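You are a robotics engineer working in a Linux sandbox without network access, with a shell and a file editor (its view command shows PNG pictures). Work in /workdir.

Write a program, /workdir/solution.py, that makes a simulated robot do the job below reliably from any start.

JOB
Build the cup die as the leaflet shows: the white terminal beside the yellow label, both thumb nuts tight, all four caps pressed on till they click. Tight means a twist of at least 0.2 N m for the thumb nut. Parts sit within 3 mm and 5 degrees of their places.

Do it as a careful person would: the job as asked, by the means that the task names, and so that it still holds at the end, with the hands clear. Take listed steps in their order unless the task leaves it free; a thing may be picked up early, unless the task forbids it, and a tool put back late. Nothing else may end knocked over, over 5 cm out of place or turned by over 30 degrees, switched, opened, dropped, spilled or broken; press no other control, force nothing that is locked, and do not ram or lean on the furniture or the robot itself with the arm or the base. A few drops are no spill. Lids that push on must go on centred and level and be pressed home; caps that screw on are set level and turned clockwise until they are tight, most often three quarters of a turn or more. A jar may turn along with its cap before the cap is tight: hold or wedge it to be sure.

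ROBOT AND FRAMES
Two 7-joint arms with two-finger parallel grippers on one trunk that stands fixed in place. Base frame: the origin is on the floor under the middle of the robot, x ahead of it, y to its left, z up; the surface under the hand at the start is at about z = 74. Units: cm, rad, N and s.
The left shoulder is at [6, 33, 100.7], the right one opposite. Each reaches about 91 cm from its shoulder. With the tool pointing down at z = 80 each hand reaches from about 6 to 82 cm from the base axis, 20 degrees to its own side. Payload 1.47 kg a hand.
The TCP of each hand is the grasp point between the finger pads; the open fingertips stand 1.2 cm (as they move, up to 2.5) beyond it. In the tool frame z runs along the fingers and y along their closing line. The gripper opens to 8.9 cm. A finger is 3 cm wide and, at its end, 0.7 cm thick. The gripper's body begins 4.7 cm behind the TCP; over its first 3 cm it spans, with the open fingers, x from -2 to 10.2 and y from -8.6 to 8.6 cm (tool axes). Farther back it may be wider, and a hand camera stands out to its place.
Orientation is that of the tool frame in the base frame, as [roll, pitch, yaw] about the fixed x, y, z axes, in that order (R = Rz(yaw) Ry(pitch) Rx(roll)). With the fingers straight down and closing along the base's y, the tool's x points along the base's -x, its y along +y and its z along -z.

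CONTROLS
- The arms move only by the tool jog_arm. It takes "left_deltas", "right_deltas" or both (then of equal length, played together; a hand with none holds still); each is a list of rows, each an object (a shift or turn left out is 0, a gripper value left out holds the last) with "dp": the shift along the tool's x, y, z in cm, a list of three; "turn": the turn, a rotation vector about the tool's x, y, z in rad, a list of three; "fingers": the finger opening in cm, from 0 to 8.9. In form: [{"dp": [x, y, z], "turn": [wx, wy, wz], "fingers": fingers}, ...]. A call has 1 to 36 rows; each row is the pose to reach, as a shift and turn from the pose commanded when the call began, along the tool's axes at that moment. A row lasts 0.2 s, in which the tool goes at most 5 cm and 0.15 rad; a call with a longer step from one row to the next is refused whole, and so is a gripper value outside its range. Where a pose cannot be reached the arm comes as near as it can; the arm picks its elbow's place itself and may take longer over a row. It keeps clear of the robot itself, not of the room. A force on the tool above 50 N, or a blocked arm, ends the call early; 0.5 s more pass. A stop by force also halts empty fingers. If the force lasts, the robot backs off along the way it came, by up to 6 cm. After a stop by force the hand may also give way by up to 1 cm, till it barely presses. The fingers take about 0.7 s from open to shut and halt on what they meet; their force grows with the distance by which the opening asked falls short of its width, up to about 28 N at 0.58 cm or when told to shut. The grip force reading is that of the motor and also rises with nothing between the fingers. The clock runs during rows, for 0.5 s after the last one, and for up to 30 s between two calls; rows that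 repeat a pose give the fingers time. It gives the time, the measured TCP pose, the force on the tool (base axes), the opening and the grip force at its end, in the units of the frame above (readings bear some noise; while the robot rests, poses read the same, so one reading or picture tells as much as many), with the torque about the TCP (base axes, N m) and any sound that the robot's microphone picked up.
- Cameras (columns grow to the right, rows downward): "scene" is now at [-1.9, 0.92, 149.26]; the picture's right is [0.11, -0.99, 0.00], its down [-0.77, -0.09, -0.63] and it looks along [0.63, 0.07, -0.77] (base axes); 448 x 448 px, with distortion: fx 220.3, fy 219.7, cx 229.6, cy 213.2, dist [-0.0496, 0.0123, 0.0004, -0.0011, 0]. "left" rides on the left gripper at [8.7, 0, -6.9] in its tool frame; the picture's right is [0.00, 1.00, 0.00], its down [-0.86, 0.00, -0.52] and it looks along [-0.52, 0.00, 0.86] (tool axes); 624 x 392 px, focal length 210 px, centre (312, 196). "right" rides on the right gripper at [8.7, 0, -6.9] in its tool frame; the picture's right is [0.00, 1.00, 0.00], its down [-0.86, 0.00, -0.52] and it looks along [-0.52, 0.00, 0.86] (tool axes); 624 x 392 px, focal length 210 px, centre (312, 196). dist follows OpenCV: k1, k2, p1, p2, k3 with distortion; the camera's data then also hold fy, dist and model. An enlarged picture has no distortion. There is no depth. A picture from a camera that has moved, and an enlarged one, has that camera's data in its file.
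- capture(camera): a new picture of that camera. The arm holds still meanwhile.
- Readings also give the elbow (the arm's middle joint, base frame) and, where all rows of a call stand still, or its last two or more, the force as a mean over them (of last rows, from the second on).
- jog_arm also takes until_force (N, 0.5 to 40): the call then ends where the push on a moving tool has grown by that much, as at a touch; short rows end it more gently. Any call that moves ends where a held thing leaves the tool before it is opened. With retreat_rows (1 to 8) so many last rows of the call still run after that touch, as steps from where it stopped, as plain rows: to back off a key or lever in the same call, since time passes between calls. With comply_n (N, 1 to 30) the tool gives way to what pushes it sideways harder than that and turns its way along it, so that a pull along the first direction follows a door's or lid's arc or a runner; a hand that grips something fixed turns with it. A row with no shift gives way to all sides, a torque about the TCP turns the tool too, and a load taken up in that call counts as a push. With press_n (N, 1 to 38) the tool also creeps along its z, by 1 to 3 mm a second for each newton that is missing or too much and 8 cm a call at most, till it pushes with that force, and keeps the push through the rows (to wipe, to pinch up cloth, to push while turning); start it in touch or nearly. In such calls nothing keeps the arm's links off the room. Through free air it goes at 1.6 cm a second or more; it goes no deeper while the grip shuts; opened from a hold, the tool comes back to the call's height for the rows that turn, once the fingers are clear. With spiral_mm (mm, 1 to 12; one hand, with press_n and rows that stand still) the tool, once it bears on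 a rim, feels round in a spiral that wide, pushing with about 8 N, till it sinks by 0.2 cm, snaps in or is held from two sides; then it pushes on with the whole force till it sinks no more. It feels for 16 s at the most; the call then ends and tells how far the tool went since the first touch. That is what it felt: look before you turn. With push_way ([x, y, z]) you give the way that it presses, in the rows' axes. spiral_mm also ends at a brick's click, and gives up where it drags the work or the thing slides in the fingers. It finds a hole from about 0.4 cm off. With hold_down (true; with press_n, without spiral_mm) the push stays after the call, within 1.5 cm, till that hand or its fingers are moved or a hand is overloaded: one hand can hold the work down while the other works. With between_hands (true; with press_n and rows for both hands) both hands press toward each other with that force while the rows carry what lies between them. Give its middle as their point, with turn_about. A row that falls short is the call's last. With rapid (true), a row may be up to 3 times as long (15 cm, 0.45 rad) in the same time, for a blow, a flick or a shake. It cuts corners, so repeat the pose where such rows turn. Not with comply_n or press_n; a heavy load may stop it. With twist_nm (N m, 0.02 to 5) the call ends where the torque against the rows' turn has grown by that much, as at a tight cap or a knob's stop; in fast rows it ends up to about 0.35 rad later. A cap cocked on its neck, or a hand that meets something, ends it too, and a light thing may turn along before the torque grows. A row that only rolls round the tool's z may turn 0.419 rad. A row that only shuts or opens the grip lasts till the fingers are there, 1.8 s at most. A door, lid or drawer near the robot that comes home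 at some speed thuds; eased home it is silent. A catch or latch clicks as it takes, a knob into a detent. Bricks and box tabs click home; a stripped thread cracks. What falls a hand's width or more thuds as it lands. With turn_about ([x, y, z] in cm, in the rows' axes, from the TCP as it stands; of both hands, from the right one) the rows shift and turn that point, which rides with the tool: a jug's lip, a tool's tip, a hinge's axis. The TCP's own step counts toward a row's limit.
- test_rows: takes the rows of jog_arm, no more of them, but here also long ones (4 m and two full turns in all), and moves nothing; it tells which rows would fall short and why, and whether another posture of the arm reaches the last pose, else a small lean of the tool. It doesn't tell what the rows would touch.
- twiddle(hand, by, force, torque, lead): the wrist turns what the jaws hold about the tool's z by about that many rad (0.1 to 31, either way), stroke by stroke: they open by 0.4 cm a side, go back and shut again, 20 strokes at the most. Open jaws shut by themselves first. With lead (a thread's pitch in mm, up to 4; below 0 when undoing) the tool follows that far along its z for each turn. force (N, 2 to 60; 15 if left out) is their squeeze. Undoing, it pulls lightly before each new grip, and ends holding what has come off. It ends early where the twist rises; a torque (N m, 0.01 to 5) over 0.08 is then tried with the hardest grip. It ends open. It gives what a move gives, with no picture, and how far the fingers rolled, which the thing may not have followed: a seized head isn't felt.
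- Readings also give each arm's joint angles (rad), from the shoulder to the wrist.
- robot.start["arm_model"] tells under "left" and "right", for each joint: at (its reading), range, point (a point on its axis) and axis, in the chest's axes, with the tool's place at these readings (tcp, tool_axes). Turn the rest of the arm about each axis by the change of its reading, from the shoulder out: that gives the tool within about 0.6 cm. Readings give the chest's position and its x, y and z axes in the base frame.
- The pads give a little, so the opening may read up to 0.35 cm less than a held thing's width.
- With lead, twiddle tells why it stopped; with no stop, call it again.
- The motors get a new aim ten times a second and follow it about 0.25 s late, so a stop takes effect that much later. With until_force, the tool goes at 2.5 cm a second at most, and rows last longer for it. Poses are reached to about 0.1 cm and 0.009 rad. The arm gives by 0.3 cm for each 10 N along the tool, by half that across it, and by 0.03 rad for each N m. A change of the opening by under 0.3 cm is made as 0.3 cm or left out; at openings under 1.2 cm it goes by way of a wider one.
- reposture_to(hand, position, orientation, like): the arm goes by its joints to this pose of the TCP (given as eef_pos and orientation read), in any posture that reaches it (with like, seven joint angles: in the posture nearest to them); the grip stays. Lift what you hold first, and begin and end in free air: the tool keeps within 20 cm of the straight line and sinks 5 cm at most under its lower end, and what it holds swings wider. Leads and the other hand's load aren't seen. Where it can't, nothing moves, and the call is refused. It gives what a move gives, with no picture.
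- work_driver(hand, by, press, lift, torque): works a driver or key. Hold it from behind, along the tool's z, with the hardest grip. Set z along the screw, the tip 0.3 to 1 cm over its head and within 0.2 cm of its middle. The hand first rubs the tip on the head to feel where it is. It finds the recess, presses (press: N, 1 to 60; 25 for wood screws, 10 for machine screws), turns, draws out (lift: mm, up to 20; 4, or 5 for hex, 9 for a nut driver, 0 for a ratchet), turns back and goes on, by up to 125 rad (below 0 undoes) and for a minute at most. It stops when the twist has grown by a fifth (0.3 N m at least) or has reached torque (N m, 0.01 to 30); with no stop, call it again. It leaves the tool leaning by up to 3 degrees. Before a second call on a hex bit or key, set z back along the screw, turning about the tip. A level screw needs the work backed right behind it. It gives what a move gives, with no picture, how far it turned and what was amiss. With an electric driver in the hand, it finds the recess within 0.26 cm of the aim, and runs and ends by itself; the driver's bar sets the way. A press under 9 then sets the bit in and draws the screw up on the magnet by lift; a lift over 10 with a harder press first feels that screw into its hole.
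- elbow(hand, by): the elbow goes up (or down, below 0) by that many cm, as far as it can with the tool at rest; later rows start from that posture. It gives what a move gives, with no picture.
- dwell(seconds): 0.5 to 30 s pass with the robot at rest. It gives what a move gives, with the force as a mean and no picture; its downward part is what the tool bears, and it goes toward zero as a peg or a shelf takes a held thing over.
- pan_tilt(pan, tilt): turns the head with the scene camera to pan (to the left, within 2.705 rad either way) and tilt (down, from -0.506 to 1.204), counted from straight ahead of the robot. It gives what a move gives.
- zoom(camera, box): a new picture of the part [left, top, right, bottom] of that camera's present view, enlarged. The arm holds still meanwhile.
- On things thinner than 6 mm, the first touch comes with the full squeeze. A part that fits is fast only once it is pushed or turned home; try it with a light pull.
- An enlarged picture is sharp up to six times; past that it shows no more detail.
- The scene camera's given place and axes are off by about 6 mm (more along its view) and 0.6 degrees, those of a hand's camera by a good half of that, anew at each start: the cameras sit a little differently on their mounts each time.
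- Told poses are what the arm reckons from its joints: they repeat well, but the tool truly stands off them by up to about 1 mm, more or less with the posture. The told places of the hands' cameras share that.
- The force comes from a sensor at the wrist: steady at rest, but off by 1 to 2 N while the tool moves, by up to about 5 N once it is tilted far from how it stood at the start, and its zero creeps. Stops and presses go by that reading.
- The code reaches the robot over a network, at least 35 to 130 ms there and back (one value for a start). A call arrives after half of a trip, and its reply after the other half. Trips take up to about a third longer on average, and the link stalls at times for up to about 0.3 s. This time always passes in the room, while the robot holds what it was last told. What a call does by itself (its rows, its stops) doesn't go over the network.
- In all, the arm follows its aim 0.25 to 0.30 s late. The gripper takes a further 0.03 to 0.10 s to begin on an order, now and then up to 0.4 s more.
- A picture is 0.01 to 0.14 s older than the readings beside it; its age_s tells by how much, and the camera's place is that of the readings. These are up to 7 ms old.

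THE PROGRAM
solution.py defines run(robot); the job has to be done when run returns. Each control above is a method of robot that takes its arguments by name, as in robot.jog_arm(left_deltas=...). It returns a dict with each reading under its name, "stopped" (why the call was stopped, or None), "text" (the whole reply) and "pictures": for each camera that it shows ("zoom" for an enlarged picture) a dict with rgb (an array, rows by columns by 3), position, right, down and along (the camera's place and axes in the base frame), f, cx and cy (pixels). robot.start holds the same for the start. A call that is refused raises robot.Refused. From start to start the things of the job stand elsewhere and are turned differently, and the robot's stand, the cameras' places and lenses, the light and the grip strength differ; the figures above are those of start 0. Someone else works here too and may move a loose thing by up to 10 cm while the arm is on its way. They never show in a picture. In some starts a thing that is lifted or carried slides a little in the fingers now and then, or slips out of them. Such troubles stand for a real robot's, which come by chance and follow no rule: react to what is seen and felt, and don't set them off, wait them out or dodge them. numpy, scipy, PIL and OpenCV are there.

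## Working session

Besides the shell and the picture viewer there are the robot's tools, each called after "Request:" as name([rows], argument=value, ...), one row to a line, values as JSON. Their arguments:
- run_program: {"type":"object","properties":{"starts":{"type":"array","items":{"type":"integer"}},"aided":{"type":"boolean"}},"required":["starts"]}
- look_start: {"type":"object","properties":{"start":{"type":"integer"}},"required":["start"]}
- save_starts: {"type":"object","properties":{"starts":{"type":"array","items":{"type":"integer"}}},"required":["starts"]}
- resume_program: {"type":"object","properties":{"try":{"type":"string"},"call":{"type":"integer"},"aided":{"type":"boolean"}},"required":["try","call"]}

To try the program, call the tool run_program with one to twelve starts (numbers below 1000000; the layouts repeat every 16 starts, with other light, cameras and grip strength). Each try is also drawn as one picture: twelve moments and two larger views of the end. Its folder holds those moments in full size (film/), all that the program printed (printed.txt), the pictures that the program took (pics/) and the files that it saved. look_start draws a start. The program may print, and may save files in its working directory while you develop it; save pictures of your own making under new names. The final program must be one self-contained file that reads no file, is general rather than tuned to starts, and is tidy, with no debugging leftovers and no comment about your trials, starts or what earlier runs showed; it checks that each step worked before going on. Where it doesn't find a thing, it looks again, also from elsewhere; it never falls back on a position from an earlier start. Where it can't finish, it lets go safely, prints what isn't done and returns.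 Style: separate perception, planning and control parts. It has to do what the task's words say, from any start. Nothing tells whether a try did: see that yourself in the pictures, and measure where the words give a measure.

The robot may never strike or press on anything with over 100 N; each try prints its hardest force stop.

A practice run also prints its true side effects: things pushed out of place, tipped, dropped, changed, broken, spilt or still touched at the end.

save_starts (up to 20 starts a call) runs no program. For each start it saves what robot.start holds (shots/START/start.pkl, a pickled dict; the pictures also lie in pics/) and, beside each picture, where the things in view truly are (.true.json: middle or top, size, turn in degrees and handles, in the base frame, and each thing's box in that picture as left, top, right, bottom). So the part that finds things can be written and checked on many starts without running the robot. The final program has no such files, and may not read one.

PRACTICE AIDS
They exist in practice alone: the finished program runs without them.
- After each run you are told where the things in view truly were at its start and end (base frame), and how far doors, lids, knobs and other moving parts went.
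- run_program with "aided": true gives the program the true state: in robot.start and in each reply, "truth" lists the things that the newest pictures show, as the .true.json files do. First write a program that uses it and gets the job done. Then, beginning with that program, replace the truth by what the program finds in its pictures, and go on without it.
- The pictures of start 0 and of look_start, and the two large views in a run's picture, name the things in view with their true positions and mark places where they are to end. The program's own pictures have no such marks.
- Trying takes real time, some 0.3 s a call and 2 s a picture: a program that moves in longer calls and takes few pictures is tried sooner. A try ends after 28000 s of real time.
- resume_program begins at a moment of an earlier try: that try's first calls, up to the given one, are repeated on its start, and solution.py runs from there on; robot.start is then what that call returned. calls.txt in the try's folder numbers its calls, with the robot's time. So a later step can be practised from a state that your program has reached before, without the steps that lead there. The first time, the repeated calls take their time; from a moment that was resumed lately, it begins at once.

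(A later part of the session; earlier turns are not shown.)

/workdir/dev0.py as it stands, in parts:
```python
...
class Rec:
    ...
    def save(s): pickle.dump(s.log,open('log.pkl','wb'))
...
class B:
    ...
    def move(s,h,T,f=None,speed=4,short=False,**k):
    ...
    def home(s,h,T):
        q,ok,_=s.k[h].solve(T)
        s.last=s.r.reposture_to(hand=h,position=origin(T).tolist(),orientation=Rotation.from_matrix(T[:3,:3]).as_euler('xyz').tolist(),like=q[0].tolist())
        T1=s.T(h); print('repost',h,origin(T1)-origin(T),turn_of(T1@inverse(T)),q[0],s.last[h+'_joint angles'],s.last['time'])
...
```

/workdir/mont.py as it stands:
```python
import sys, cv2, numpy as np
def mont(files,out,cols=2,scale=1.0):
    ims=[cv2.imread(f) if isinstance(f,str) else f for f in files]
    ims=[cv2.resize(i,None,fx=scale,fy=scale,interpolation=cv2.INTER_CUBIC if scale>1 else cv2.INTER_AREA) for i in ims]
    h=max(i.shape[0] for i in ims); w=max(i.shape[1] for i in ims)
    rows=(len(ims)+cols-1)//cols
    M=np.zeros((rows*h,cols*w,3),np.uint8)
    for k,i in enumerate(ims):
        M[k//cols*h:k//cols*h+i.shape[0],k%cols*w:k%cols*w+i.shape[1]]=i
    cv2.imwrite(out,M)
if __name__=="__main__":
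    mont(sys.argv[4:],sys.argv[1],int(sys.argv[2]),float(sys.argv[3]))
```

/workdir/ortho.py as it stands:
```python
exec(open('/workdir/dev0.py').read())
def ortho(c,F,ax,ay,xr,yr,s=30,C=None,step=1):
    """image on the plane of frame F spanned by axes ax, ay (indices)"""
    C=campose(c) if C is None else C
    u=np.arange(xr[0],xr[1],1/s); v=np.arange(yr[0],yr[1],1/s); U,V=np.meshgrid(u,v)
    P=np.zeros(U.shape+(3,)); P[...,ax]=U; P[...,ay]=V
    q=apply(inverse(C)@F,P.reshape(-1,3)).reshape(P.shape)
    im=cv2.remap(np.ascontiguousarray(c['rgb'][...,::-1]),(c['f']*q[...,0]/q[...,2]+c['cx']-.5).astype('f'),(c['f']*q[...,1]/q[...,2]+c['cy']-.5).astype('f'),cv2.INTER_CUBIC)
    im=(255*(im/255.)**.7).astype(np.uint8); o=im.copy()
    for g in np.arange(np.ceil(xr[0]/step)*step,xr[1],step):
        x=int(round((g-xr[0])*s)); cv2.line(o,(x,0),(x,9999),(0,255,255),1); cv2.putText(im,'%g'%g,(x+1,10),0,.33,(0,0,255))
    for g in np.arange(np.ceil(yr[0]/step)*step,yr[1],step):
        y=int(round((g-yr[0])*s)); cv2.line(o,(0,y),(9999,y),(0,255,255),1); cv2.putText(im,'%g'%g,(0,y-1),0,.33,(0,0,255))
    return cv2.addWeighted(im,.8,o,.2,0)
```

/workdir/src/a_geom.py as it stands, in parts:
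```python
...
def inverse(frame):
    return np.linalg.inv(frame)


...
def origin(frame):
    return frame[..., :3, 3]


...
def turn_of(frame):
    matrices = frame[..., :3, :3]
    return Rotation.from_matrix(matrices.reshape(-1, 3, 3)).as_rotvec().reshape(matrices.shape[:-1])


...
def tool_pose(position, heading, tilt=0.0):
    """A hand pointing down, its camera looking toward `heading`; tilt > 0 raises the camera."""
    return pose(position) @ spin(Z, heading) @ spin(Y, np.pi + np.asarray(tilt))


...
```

View /workdir/v/a.png

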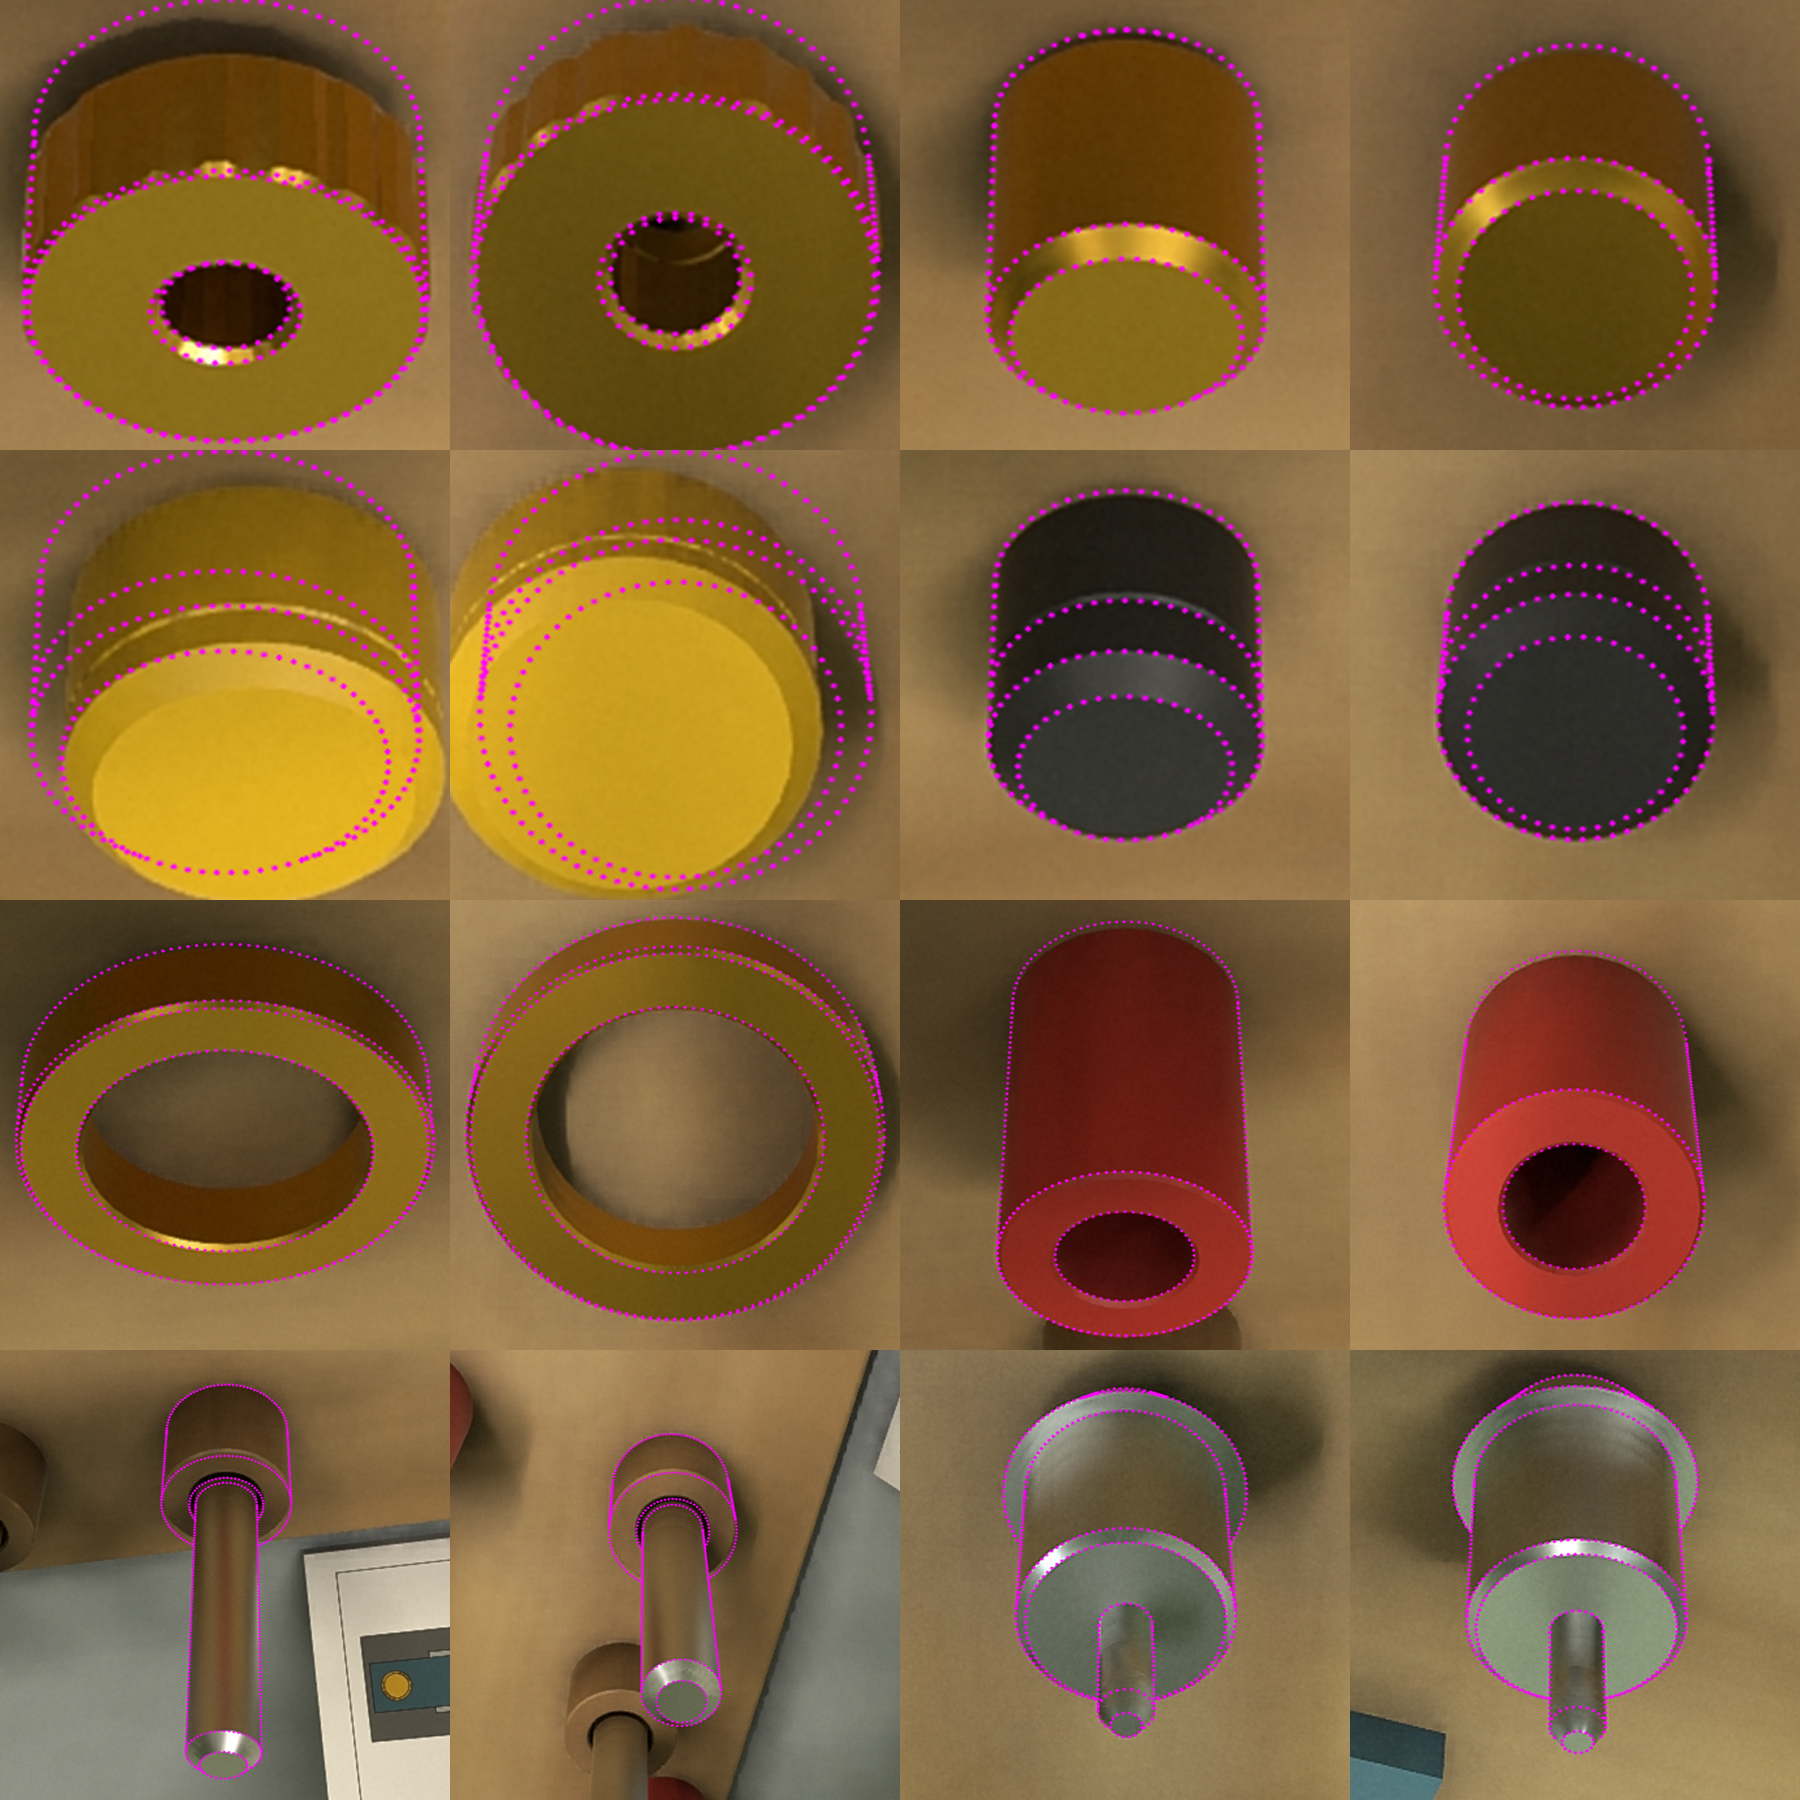

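View /workdir/v/b.png

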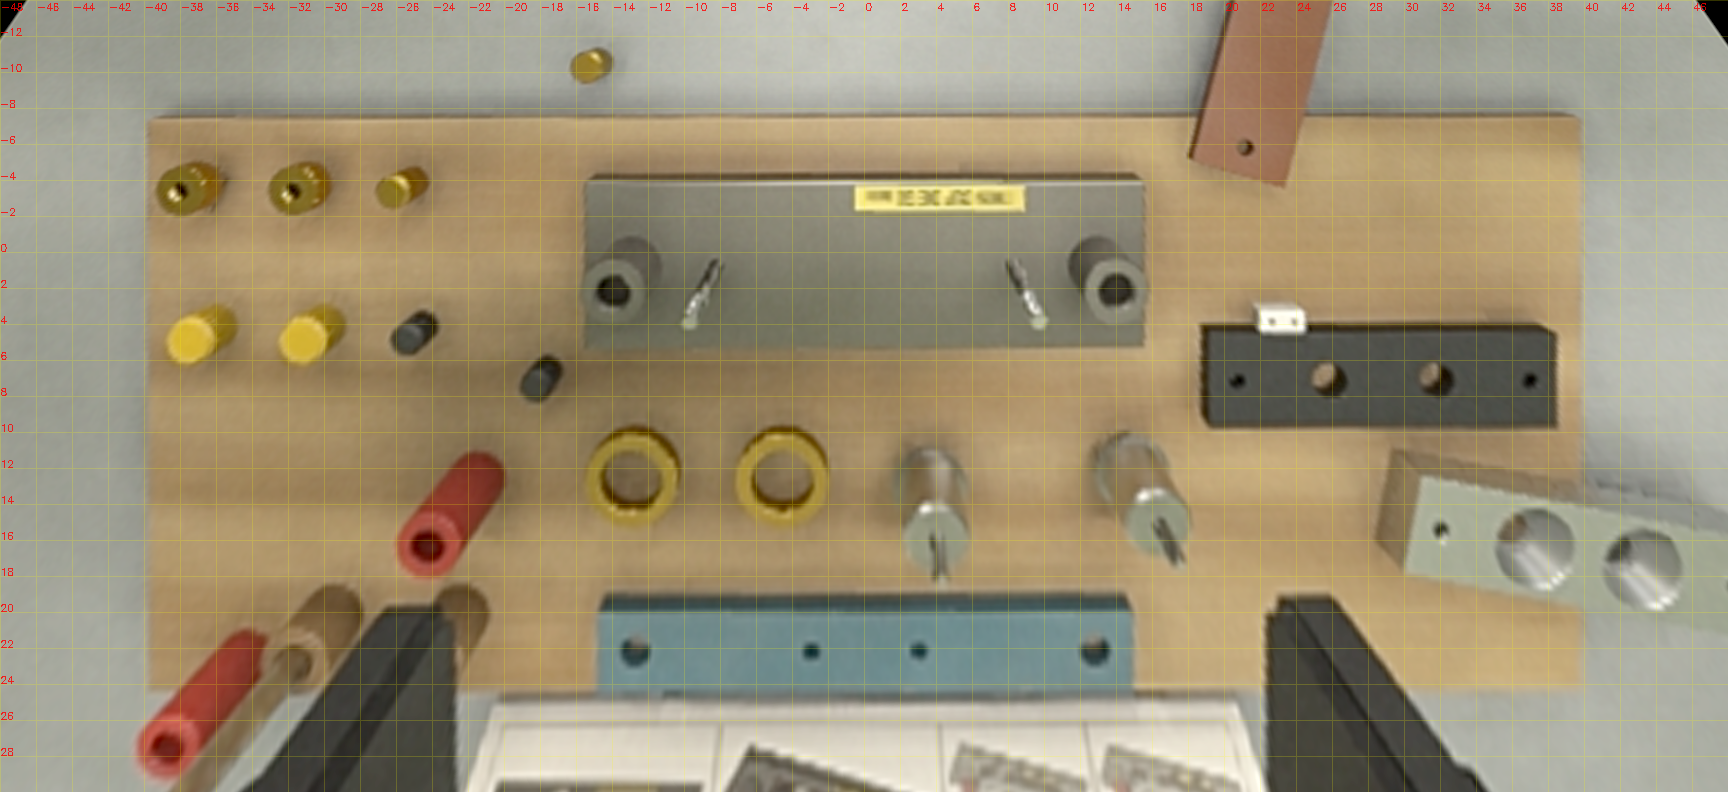

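```bash
cd /workdir
cat > solution.py <<'EOF'
exec(open('/workdir/dev0.py').read())
def run(robot):
    b=B(robot)
    try: go(b,robot)
    finally: b.r.save()
def go(b,robot):
    b.home('right',tool_pose([28,-52,104],-90*DEG))
    T=tool_pose([38,10,85],45*DEG)
    b.home('left',T)
    def jog(rows,tag='',**k):
        b.last=b.r.jog_arm(left_deltas=rows,**k); M=inverse(T)@b.T('left'); print(tag,origin(M),turn_of(M),b.last['left_force'],b.last['stopped'],b.last['time'])
    for i in range(4): jog([{}],'zero')
    for i in range(3):
        b.last=b.r.dwell(seconds=1); M=inverse(T)@b.T('left'); print('dwell',origin(M),turn_of(M),b.last['left_force'])
    for i in range(3): jog([{}]*6,'zero6')
    for i in range(8): jog([{'dp':[.03,0,0]}],'x.03')
    for i in range(8): jog([{'dp':[0,0,2*(-1)**i]}],'z2')
    for i in range(6): jog([{'dp':[0,0,(-1)**i*.4*min(k+1,5)]} for k in range(9)],'z2slow')
    for f in (8.9,7,5,2,0):
        b.move('left',tool_pose([38,10,77.5],45*DEG),f)
        jog([{'dp':[0,0,.2*(k+1)]} for k in range(20)],'touch %g'%f,until_force=3); print(b.last['left_eef_pos'],b.last['left_gripper_width'],b.last['left_finger_force'])
        jog([{}],'   after'); print(b.last['left_eef_pos'])
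    print(b.last['text'])
    b.move('left',tool_pose([38,10,77.5],45*DEG),0)
    jog([{'dp':[0,0,1]}],'fast',until_force=5); jog([{}]*8,'press',press_n=20); print(b.last['text'][-400:])
    jog([{}],'   after')
    b.move('left',tool_pose([60,33,90],90*DEG),5)
    r=robot.test_rows(left_deltas=[{'dp':[0,-(10+.5*k),12]} for k in range(24)]); print(r['text']); print(r.keys())
    b.move('left',tool_pose([70,40,85],90*DEG),5)
    for x in (75,76,77,77.5,78,78.5): b.move('left',tool_pose([x,33,86],90*DEG))
EOF
```

```text
(no output)
```

Request:
run_program(starts=[5], aided=true)

```text
start 5: the program ran to its end; ended at 88 s after 62 calls; force stops 0; side effects: none; picture: runs/006_start5/film.png
truly, at the start (base frame, cm): insulating plate middle [38.3, 15.0, 74.4], turned 98.0 degrees; heater plate middle [59.4, 21.0, 75.8], turned -90.0 degrees; cavity block middle [75.1, 28.0, 76.3], turned 71.0 degrees; punch plate middle [74.5, -7.0, 75.8], turned -90.0 degrees; ejector plug middle [53.4, -26.2, 76.2], turned -3.0 degrees; cup punch middle [65.5, 4.0, 78.7], turned -90.0 degrees; draw ring middle [65.5, -11.5, 75.7], turned -90.0 degrees; guide pillar middle [73.5, -29.5, 80.7], turned -90.0 degrees; rubber spring middle [42.6, -20.0, 76.3], turned -96.0 degrees; ejector plug middle [49.5, -32.0, 76.2], turned -90.0 degrees; cup punch middle [41.2, -13.1, 77.5], turned 93.0 degrees; draw ring middle [65.5, -19.7, 75.7], turned -90.0 degrees; guide pillar middle [73.5, -36.5, 80.7], turned -90.0 degrees; rubber spring middle [79.9, -39.5, 76.3], turned 143.0 degrees; thumb nut middle [49.5, -37.5, 76.0], turned 90.0 degrees; punch cap middle [61.1, -24.8, 76.0], turned -5.0 degrees
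truly, at the end (base frame, cm): insulating plate middle [39.5, 15.5, 74.4], turned 100.0 degrees; heater plate middle [59.4, 21.0, 75.8], turned -90.0 degrees; cavity block middle [75.1, 28.0, 76.3], turned 71.0 degrees; punch plate middle [74.5, -7.0, 75.8], turned -90.0 degrees; ejector plug middle [53.4, -26.2, 76.2], turned -3.0 degrees; cup punch middle [65.5, 4.0, 78.7], turned -90.0 degrees; draw ring middle [65.5, -11.5, 75.7], turned -90.0 degrees; guide pillar middle [73.5, -29.5, 80.7], turned -90.0 degrees; rubber spring middle [42.6, -20.0, 76.3], turned -96.0 degrees; ejector plug middle [49.5, -32.0, 76.2], turned -90.0 degrees; cup punch middle [41.2, -13.1, 77.5], turned 93.0 degrees; draw ring middle [65.5, -19.7, 75.7], turned -90.0 degrees; guide pillar middle [73.5, -36.5, 80.7], turned -90.0 degrees; rubber spring middle [79.9, -39.5, 76.3], turned 143.0 degrees; thumb nut middle [49.5, -37.5, 76.0], turned 90.0 degrees; punch cap middle [61.1, -24.8, 76.0], turned -5.0 degrees
, -0.049, 0.478, -1.693] -1.73 [ True] 72.2 [-0.2, -0.3, 0.0]
fast [0.021 0.035 7.76 ] [ 0.002 -0.002 -0.002] [-0.3, -0.1, -0.2] stopped in row 1 (left hand): the force on the tool changed by as much as was asked; the commanded pose now lies on the row's line, as far along as the tool got 73.3
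press [-0.049 -0.205  7.79 ] [ 0.006 -0.002 -0.001] [-3.6, 3.2, 17.7] None 75.5
ight_moment: [-0.06, 0.04, -0.01]
right_gripper_width: 8.88
right_finger_force: 0.0
right_joint angles: [-0.649, -0.654, -0.047, 2.403, -0.03, 1.391, -2.251]
right_elbow: [-5.01, -24.88, 127.12]
left joints allow a turn about the tool's z of: [1.396, -5.585]
chest position: [-0.03, -0.01, 100.69]
chest axes: [[1.0, 0.0, 0.0003], [0.0, 1.0, 0.0], [-0.0003, 0.0, 1.0]]
head pan, tilt: [-0.056, 0.876]
   after [-0.049 -0.205  7.79 ] [ 0.006 -0.002 -0.001] [-3.6, 3.2, 17.8] None 76.4
move left [60. 33. 90.] err [-0.05  0.12 -0.88] [-0.002  0.004 -0.003] None [0.11, 0.311, -0.124, 1.871, 0.049, 0.965, -1.611] -1.57 [ True] 79.6 [-0.2, -0.1, -0.1]
left hand would fall short: row 19, 20, 21, 22, 23, 24 (row 19: the arm is stretched; short by 0.5 cm and 0.0 rad; no clear posture reaches the last pose from here; it does with the tool turned by [0.0, -0.524, 0.0] rad about the base axes)
dict_keys(['stopped', 'text', 'left hand would fall short', 'truth', 'pictures'])
move left [70. 40. 85.] err [-0.01  0.   -0.03] [-0.002  0.002 -0.003] None [-0.024, 0.716, -0.12, 1.363, 0.093, 1.072, -1.735] -1.68 [ True] 82.0 [-0.4, -0.3, -0.2]
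move left [75. 33. 86.] err [-0.01 -0.01 -0.03] [ 0.005 -0.004 -0.   ] None [0.052, 0.916, -0.096, 0.986, 0.077, 1.239, -1.602] -1.57 [ True] 83.2 [-0.2, 0.2, -0.1]
move left [76. 33. 86.] err [0.07 0.03 0.02] [-0.005  0.004 -0.   ] None [0.038, 0.997, -0.089, 0.84, 0.082, 1.309, -1.604] -1.57 [ True] 84.1 [-0.4, -0.3, -0.1]
move left [77. 33. 86.] err [0.02 0.01 0.02] [ 0.003  0.004 -0.   ] None [0.033, 1.087, -0.089, 0.677, 0.077, 1.381, -1.595] -1.57 [ True] 85.2 [-0.1, 0.1, -0.4]
move left [77.5 33.  86. ] err [-0.08  0.02  0.03] [ 0.004 -0.007 -0.   ] None [0.03, 1.114, -0.087, 0.63, 0.077, 1.393, -1.593] -1.57 [ True] 86.0 [-0.4, 0.0, -0.1]
move left [78. 33. 86.] err [-0.2  -0.07  0.01] [-0.003 -0.004 -0.   ] None [0.016, 1.218, -0.073, 0.442, 0.073, 1.48, -1.587] -1.57 [False] 87.0 [-0.5, 0.4, -0.1]
move left [78.5 33.  86. ] err [-0.71 -0.06 -0.01] [-0.005 -0.004 -0.   ] None [0.016, 1.218, -0.073, 0.442, 0.075, 1.48, -1.587] -1.57 [False] 87.8 [-0.4, -0.2, -0.3]
```

```bash
cd /workdir; cut -c1-260 runs/006_start5/printed.txt | grep -v '^right_\|^truth'
```

```text
repost right [-0.07 -0.04  0.02] [-0.002 -0.002  0.   ] [-0.713 -0.653  0.     2.403  0.     1.392 -2.283] [-0.649, -0.656, -0.049, 2.403, -0.03, 1.391, -2.253] 6.2
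repost left [-0.04  0.02  0.04] [ 0.003 -0.     0.   ] [ 0.623 -0.064  0.     2.484 -0.     0.722 -1.733] [0.485, -0.066, 0.14, 2.484, 0.01, 0.724, -1.74] 8.0
zero [-0.014  0.028 -0.03 ] [-0.002 -0.     0.002] [-0.1, 0.0, 0.0] None 8.8
zero [-0.014  0.028 -0.04 ] [-0.002 -0.     0.002] [0.0, 0.0, -0.1] None 9.6
zero [-0.014  0.028 -0.04 ] [-0.002 -0.     0.002] [0.0, 0.0, -0.1] None 10.4
zero [-0.014  0.028 -0.04 ] [-0.002 -0.     0.002] [-0.1, 0.1, -0.2] None 11.3
dwell [-0.014  0.028 -0.04 ] [-0.002 -0.     0.002] [0.0, 0.0, -0.2]
dwell [-0.014  0.028 -0.04 ] [-0.002 -0.     0.002] [0.0, 0.1, -0.2]
dwell [-0.014  0.028 -0.04 ] [-0.002 -0.     0.002] [0.0, -0.1, -0.3]
zero6 [-0.014  0.028 -0.04 ] [-0.002 -0.     0.002] [-0.1, -0.1, -0.2] None 17.9
zero6 [-0.014  0.028 -0.04 ] [-0.002 -0.     0.002] [-0.2, 0.0, -0.1] None 19.7
zero6 [-0.014  0.028 -0.04 ] [-0.002 -0.     0.002] [0.0, 0.0, -0.2] None 21.6
x.03 [-0.014  0.028 -0.04 ] [-0.002 -0.     0.002] [-0.3, 0.0, -0.2] None 22.4
x.03 [-0.014  0.028 -0.04 ] [-0.002 -0.     0.002] [-0.2, -0.1, -0.2] None 23.2
x.03 [ 0.127  0.028 -0.04 ] [-0.002 -0.002  0.002] [-0.1, -0.2, -0.3] None 24.1
x.03 [ 0.113  0.028 -0.04 ] [-0.002 -0.     0.002] [-0.2, 0.0, -0.3] None 24.9
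x.03 [ 0.113  0.028 -0.04 ] [-0.002 -0.     0.002] [-0.1, 0.1, -0.4] None 25.8
x.03 [ 0.113  0.028 -0.04 ] [-0.002 -0.     0.002] [-0.1, 0.0, -0.3] None 26.6
x.03 [ 0.219 -0.049 -0.02 ] [-0.002 -0.     0.002] [-0.1, 0.0, -0.3] None 27.4
x.03 [ 0.205 -0.049 -0.03 ] [-0.002 -0.     0.002] [0.1, 0.0, -0.2] None 28.3
z2 [ 0.262 -0.021  2.   ] [-0.002 -0.     0.002] [-0.3, -0.2, -0.3] None 29.1
z2 [ 0.283  0.028 -0.01 ] [-0.002 -0.     0.002] [0.0, -0.5, -0.1] None 29.9
z2 [ 0.247 -0.021  1.97 ] [-0.002 -0.     0.002] [-0.2, -0.1, 0.0] None 30.8
z2 [0.219 0.049 0.01 ] [-0.002 -0.     0.002] [-0.2, -0.1, -0.2] None 31.6
z2 [ 0.24  -0.014  1.96 ] [-0.004 -0.002  0.002] [0.1, -0.1, 0.0] None 32.4
z2 [ 0.219 -0.035 -0.02 ] [-0.    -0.002  0.002] [0.0, 0.1, -0.2] None 33.3
z2 [ 0.198 -0.057  1.97 ] [-0.004 -0.     0.002] [0.0, -0.2, -0.4] None 34.1
z2 [0.255 0.014 0.03 ] [-0.002 -0.002  0.002] [-0.4, 0.2, -0.3] None 35.0
z2slow [ 0.219 -0.021  2.03 ] [-0.002 -0.     0.002] [0.0, -0.1, -0.4] None 37.4
z2slow [ 0.24  -0.028  0.01 ] [-0.002 -0.     0.002] [-0.2, -0.1, -0.2] None 39.8
z2slow [0.283 0.014 2.02 ] [-0.002 -0.     0.002] [0.0, -0.2, -0.2] None 42.2
z2slow [ 0.269 -0.014  0.02 ] [-0.002 -0.     0.002] [0.0, 0.0, -0.4] None 44.7
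z2slow [ 0.247 -0.007  1.97 ] [-0.002 -0.002  0.002] [-0.2, 0.0, -0.4] None 47.1
z2slow [ 0.269  0.014 -0.02 ] [-0.002 -0.     0.002] [-0.2, 0.1, -0.5] None 49.5
move left [38.  10.  77.5] err [0.01 0.02 0.01] [ 0.001  0.001 -0.002] None [0.469, 0.138, 0.148, 2.525, -0.047, 0.482, -1.7] -1.73 [ True] 51.4 [-0.2, 0.0, -0.1]
touch 8.9 [-0.014 -0.099  8.96 ] [-0.002 -0.     0.002] [-0.4, 0.2, 0.6] stopped in row 10 (left hand): the force on the tool changed by as much as was asked; the commanded pose now lies on the row's line, as far along as the tool got 54.0
[38.08, 9.94, 76.04] 8.88 0.0
   after [-0.014 -0.099  8.96 ] [-0.002 -0.     0.002] [-0.3, 0.3, 0.4] None 54.8
[38.08, 9.94, 76.04]
move left [38.  10.  77.5] err [-0.03  0.08 -0.04] [-0.001 -0.004  0.001] None [0.464, 0.134, 0.152, 2.532, -0.047, 0.473, -1.696] -1.73 [ True] 56.4 [0.0, -0.3, -0.3]
touch 7 [-0.028  0.057  8.3  ] [ 0.002 -0.002 -0.001] [0.0, -0.1, -0.2] stopped in row 6 (left hand): the force on the tool changed by as much as was asked; the commanded pose now lies on the row's line, as far along as the tool got 58.3
[37.98, 10.06, 76.7] 7.0 0.2
   after [-0.021  0.049  8.3  ] [ 0.002 -0.002 -0.001] [-0.1, -0.2, -0.1] None 59.1
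[37.98, 10.05, 76.7]
move left [38.  10.  77.5] err [-0.01  0.03 -0.04] [ 0.    -0.003  0.001] None [0.463, 0.136, 0.155, 2.531, -0.049, 0.473, -1.695] -1.73 [ True] 60.8 [-0.1, 0.1, -0.2]
touch 5 [ 0.014 -0.014  7.92 ] [ 0.002 -0.002 -0.001] [-0.2, -0.2, 0.0] stopped in row 4 (left hand): the force on the tool changed by as much as was asked; the commanded pose now lies on the row's line, as far along as the tool got 62.2
[38.0, 9.98, 77.08] 5.0 0.0
   after [ 0.021 -0.007  7.92 ] [ 0.002 -0.002 -0.001] [0.0, -0.1, 0.1] None 63.0
[37.99, 9.98, 77.08]
move left [38.  10.  77.5] err [ 0.    0.02 -0.01] [ 0.    -0.003  0.001] None [0.461, 0.136, 0.155, 2.529, -0.049, 0.476, -1.695] -1.73 [ True] 64.7 [-0.1, -0.1, 0.0]
touch 2 [ 0.007 -0.035  7.67 ] [ 0.002 -0.002 -0.001] [-0.1, -0.1, 0.1] stopped in row 3 (left hand): the force on the tool changed by as much as was asked; the commanded pose now lies on the row's line, as far along as the tool got 65.9
[38.02, 9.97, 77.33] 2.0 0.1
   after [ 0.    -0.028  7.67 ] [ 0.002 -0.002 -0.001] [-0.4, -0.1, 1.0] None 66.8
[38.02, 9.98, 77.33]
move left [38.  10.  77.5] err [-0.04  0.03 -0.03] [0.    0.007 0.002] None [0.457, 0.14, 0.159, 2.524, -0.04, 0.487, -1.703] -1.73 [ True] 68.4 [-0.4, -0.2, -0.3]
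touch 0 [0.021 0.035 7.77 ] [-0.006  0.005 -0.002] [-0.1, -0.1, 0.0] stopped in row 3 (left hand): the force on the tool changed by as much as was asked; the commanded pose now lies on the row's line, as far along as the tool got 69.7
[37.96, 10.01, 77.23] 0.0 22.5
   after [0.021 0.035 7.77 ] [-0.006  0.005 -0.002] [-0.2, 0.0, -0.1] None 70.5
[37.96, 10.01, 77.23]
time: 70.5
left_eef_pos: [37.96, 10.01, 77.23]
left_orientation: [3.136, -0.005, -2.354]
left_force: [-0.2, 0.0, -0.1]
left_mean force: [-0.14, -0.09, -0.14]
left_moment: [0.02, -0.04, 0.0]
left_gripper_width: 0.0
left_finger_force: 22.2
left_joint angles: [0.457, 0.147, 0.159, 2.524, -0.044, 0.48, -1.702]
left_elbow: [14.1, 28.11, 128.9]
left joints allow a turn about the tool's z of: [1.396, -4.887]
chest position: [-0.0, -0.01, 100.69]
chest axes: [[1.0, 0.0, 0.0], [0.0, 1.0, 0.0], [0.0, 0.0, 1.0]]
head pan, tilt: [-0.056, 0.876]
move left [38.  10.  77.5] err [-0.04  0.01  0.01] [ 0.001 -0.002  0.002] None [0.459, 0.136, 0.159, 2.529, -0.049, 0.478, -1.693] -1.73 [ True] 72.2 [-0.2, -0.3, 0.0]
fast [0.021 0.035 7.76 ] [ 0.002 -0.002 -0.002] [-0.3, -0.1, -0.2] stopped in row 1 (left hand): the force on the tool changed by as much as was asked; the commanded pose now lies on the row's line, as far along as the tool got 73.3
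press [-0.049 -0.205  7.79 ] [ 0.006 -0.002 -0.001] [-3.6, 3.2, 17.7] None 75.5
ight_moment: [-0.06, 0.04, -0.01]
left joints allow a turn about the tool's z of: [1.396, -5.585]
chest position: [-0.03, -0.01, 100.69]
chest axes: [[1.0, 0.0, 0.0003], [0.0, 1.0, 0.0], [-0.0003, 0.0, 1.0]]
head pan, tilt: [-0.056, 0.876]
   after [-0.049 -0.205  7.79 ] [ 0.006 -0.002 -0.001] [-3.6, 3.2, 17.8] None 76.4
move left [60. 33. 90.] err [-0.05  0.12 -0.88] [-0.002  0.004 -0.003] None [0.11, 0.311, -0.124, 1.871, 0.049, 0.965, -1.611] -1.57 [ True] 79.6 [-0.2, -0.1, -0.1]
left hand would fall short: row 19, 20, 21, 22, 23, 24 (row 19: the arm is stretched; short by 0.5 cm and 0.0 rad; no clear posture reaches the last pose from here; it does with the tool turned by [0.0, -0.524, 0.0] rad about the base axes)
dict_keys(['stopped', 'text', 'left hand would fall short', 'truth', 'pictures'])
move left [70. 40. 85.] err [-0.01  0.   -0.03] [-0.002  0.002 -0.003] None [-0.024, 0.716, -0.12, 1.363, 0.093, 1.072, -1.735] -1.68 [ True] 82.0 [-0.4, -0.3, -0.2]
move left [75. 33. 86.] err [-0.01 -0.01 -0.03] [ 0.005 -0.004 -0.   ] None [0.052, 0.916, -0.096, 0.986, 0.077, 1.239, -1.602] -1.57 [ True] 83.2 [-0.2, 0.2, -0.1]
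move left [76. 33. 86.] err [0.07 0.03 0.02] [-0.005  0.004 -0.   ] None [0.038, 0.997, -0.089, 0.84, 0.082, 1.309, -1.604] -1.57 [ True] 84.1 [-0.4, -0.3, -0.1]
move left [77. 33. 86.] err [0.02 0.01 0.02] [ 0.003  0.004 -0.   ] None [0.033, 1.087, -0.089, 0.677, 0.077, 1.381, -1.595] -1.57 [ True] 85.2 [-0.1, 0.1, -0.4]
move left [77.5 33.  86. ] err [-0.08  0.02  0.03] [ 0.004 -0.007 -0.   ] None [0.03, 1.114, -0.087, 0.63, 0.077, 1.393, -1.593] -1.57 [ True] 86.0 [-0.4, 0.0, -0.1]
move left [78. 33. 86.] err [-0.2  -0.07  0.01] [-0.003 -0.004 -0.   ] None [0.016, 1.218, -0.073, 0.442, 0.073, 1.48, -1.587] -1.57 [False] 87.0 [-0.5, 0.4, -0.1]
move left [78.5 33.  86. ] err [-0.71 -0.06 -0.01] [-0.005 -0.004 -0.   ] None [0.016, 1.218, -0.073, 0.442, 0.075, 1.48, -1.587] -1.57 [False] 87.8 [-0.4, -0.2, -0.3]
```

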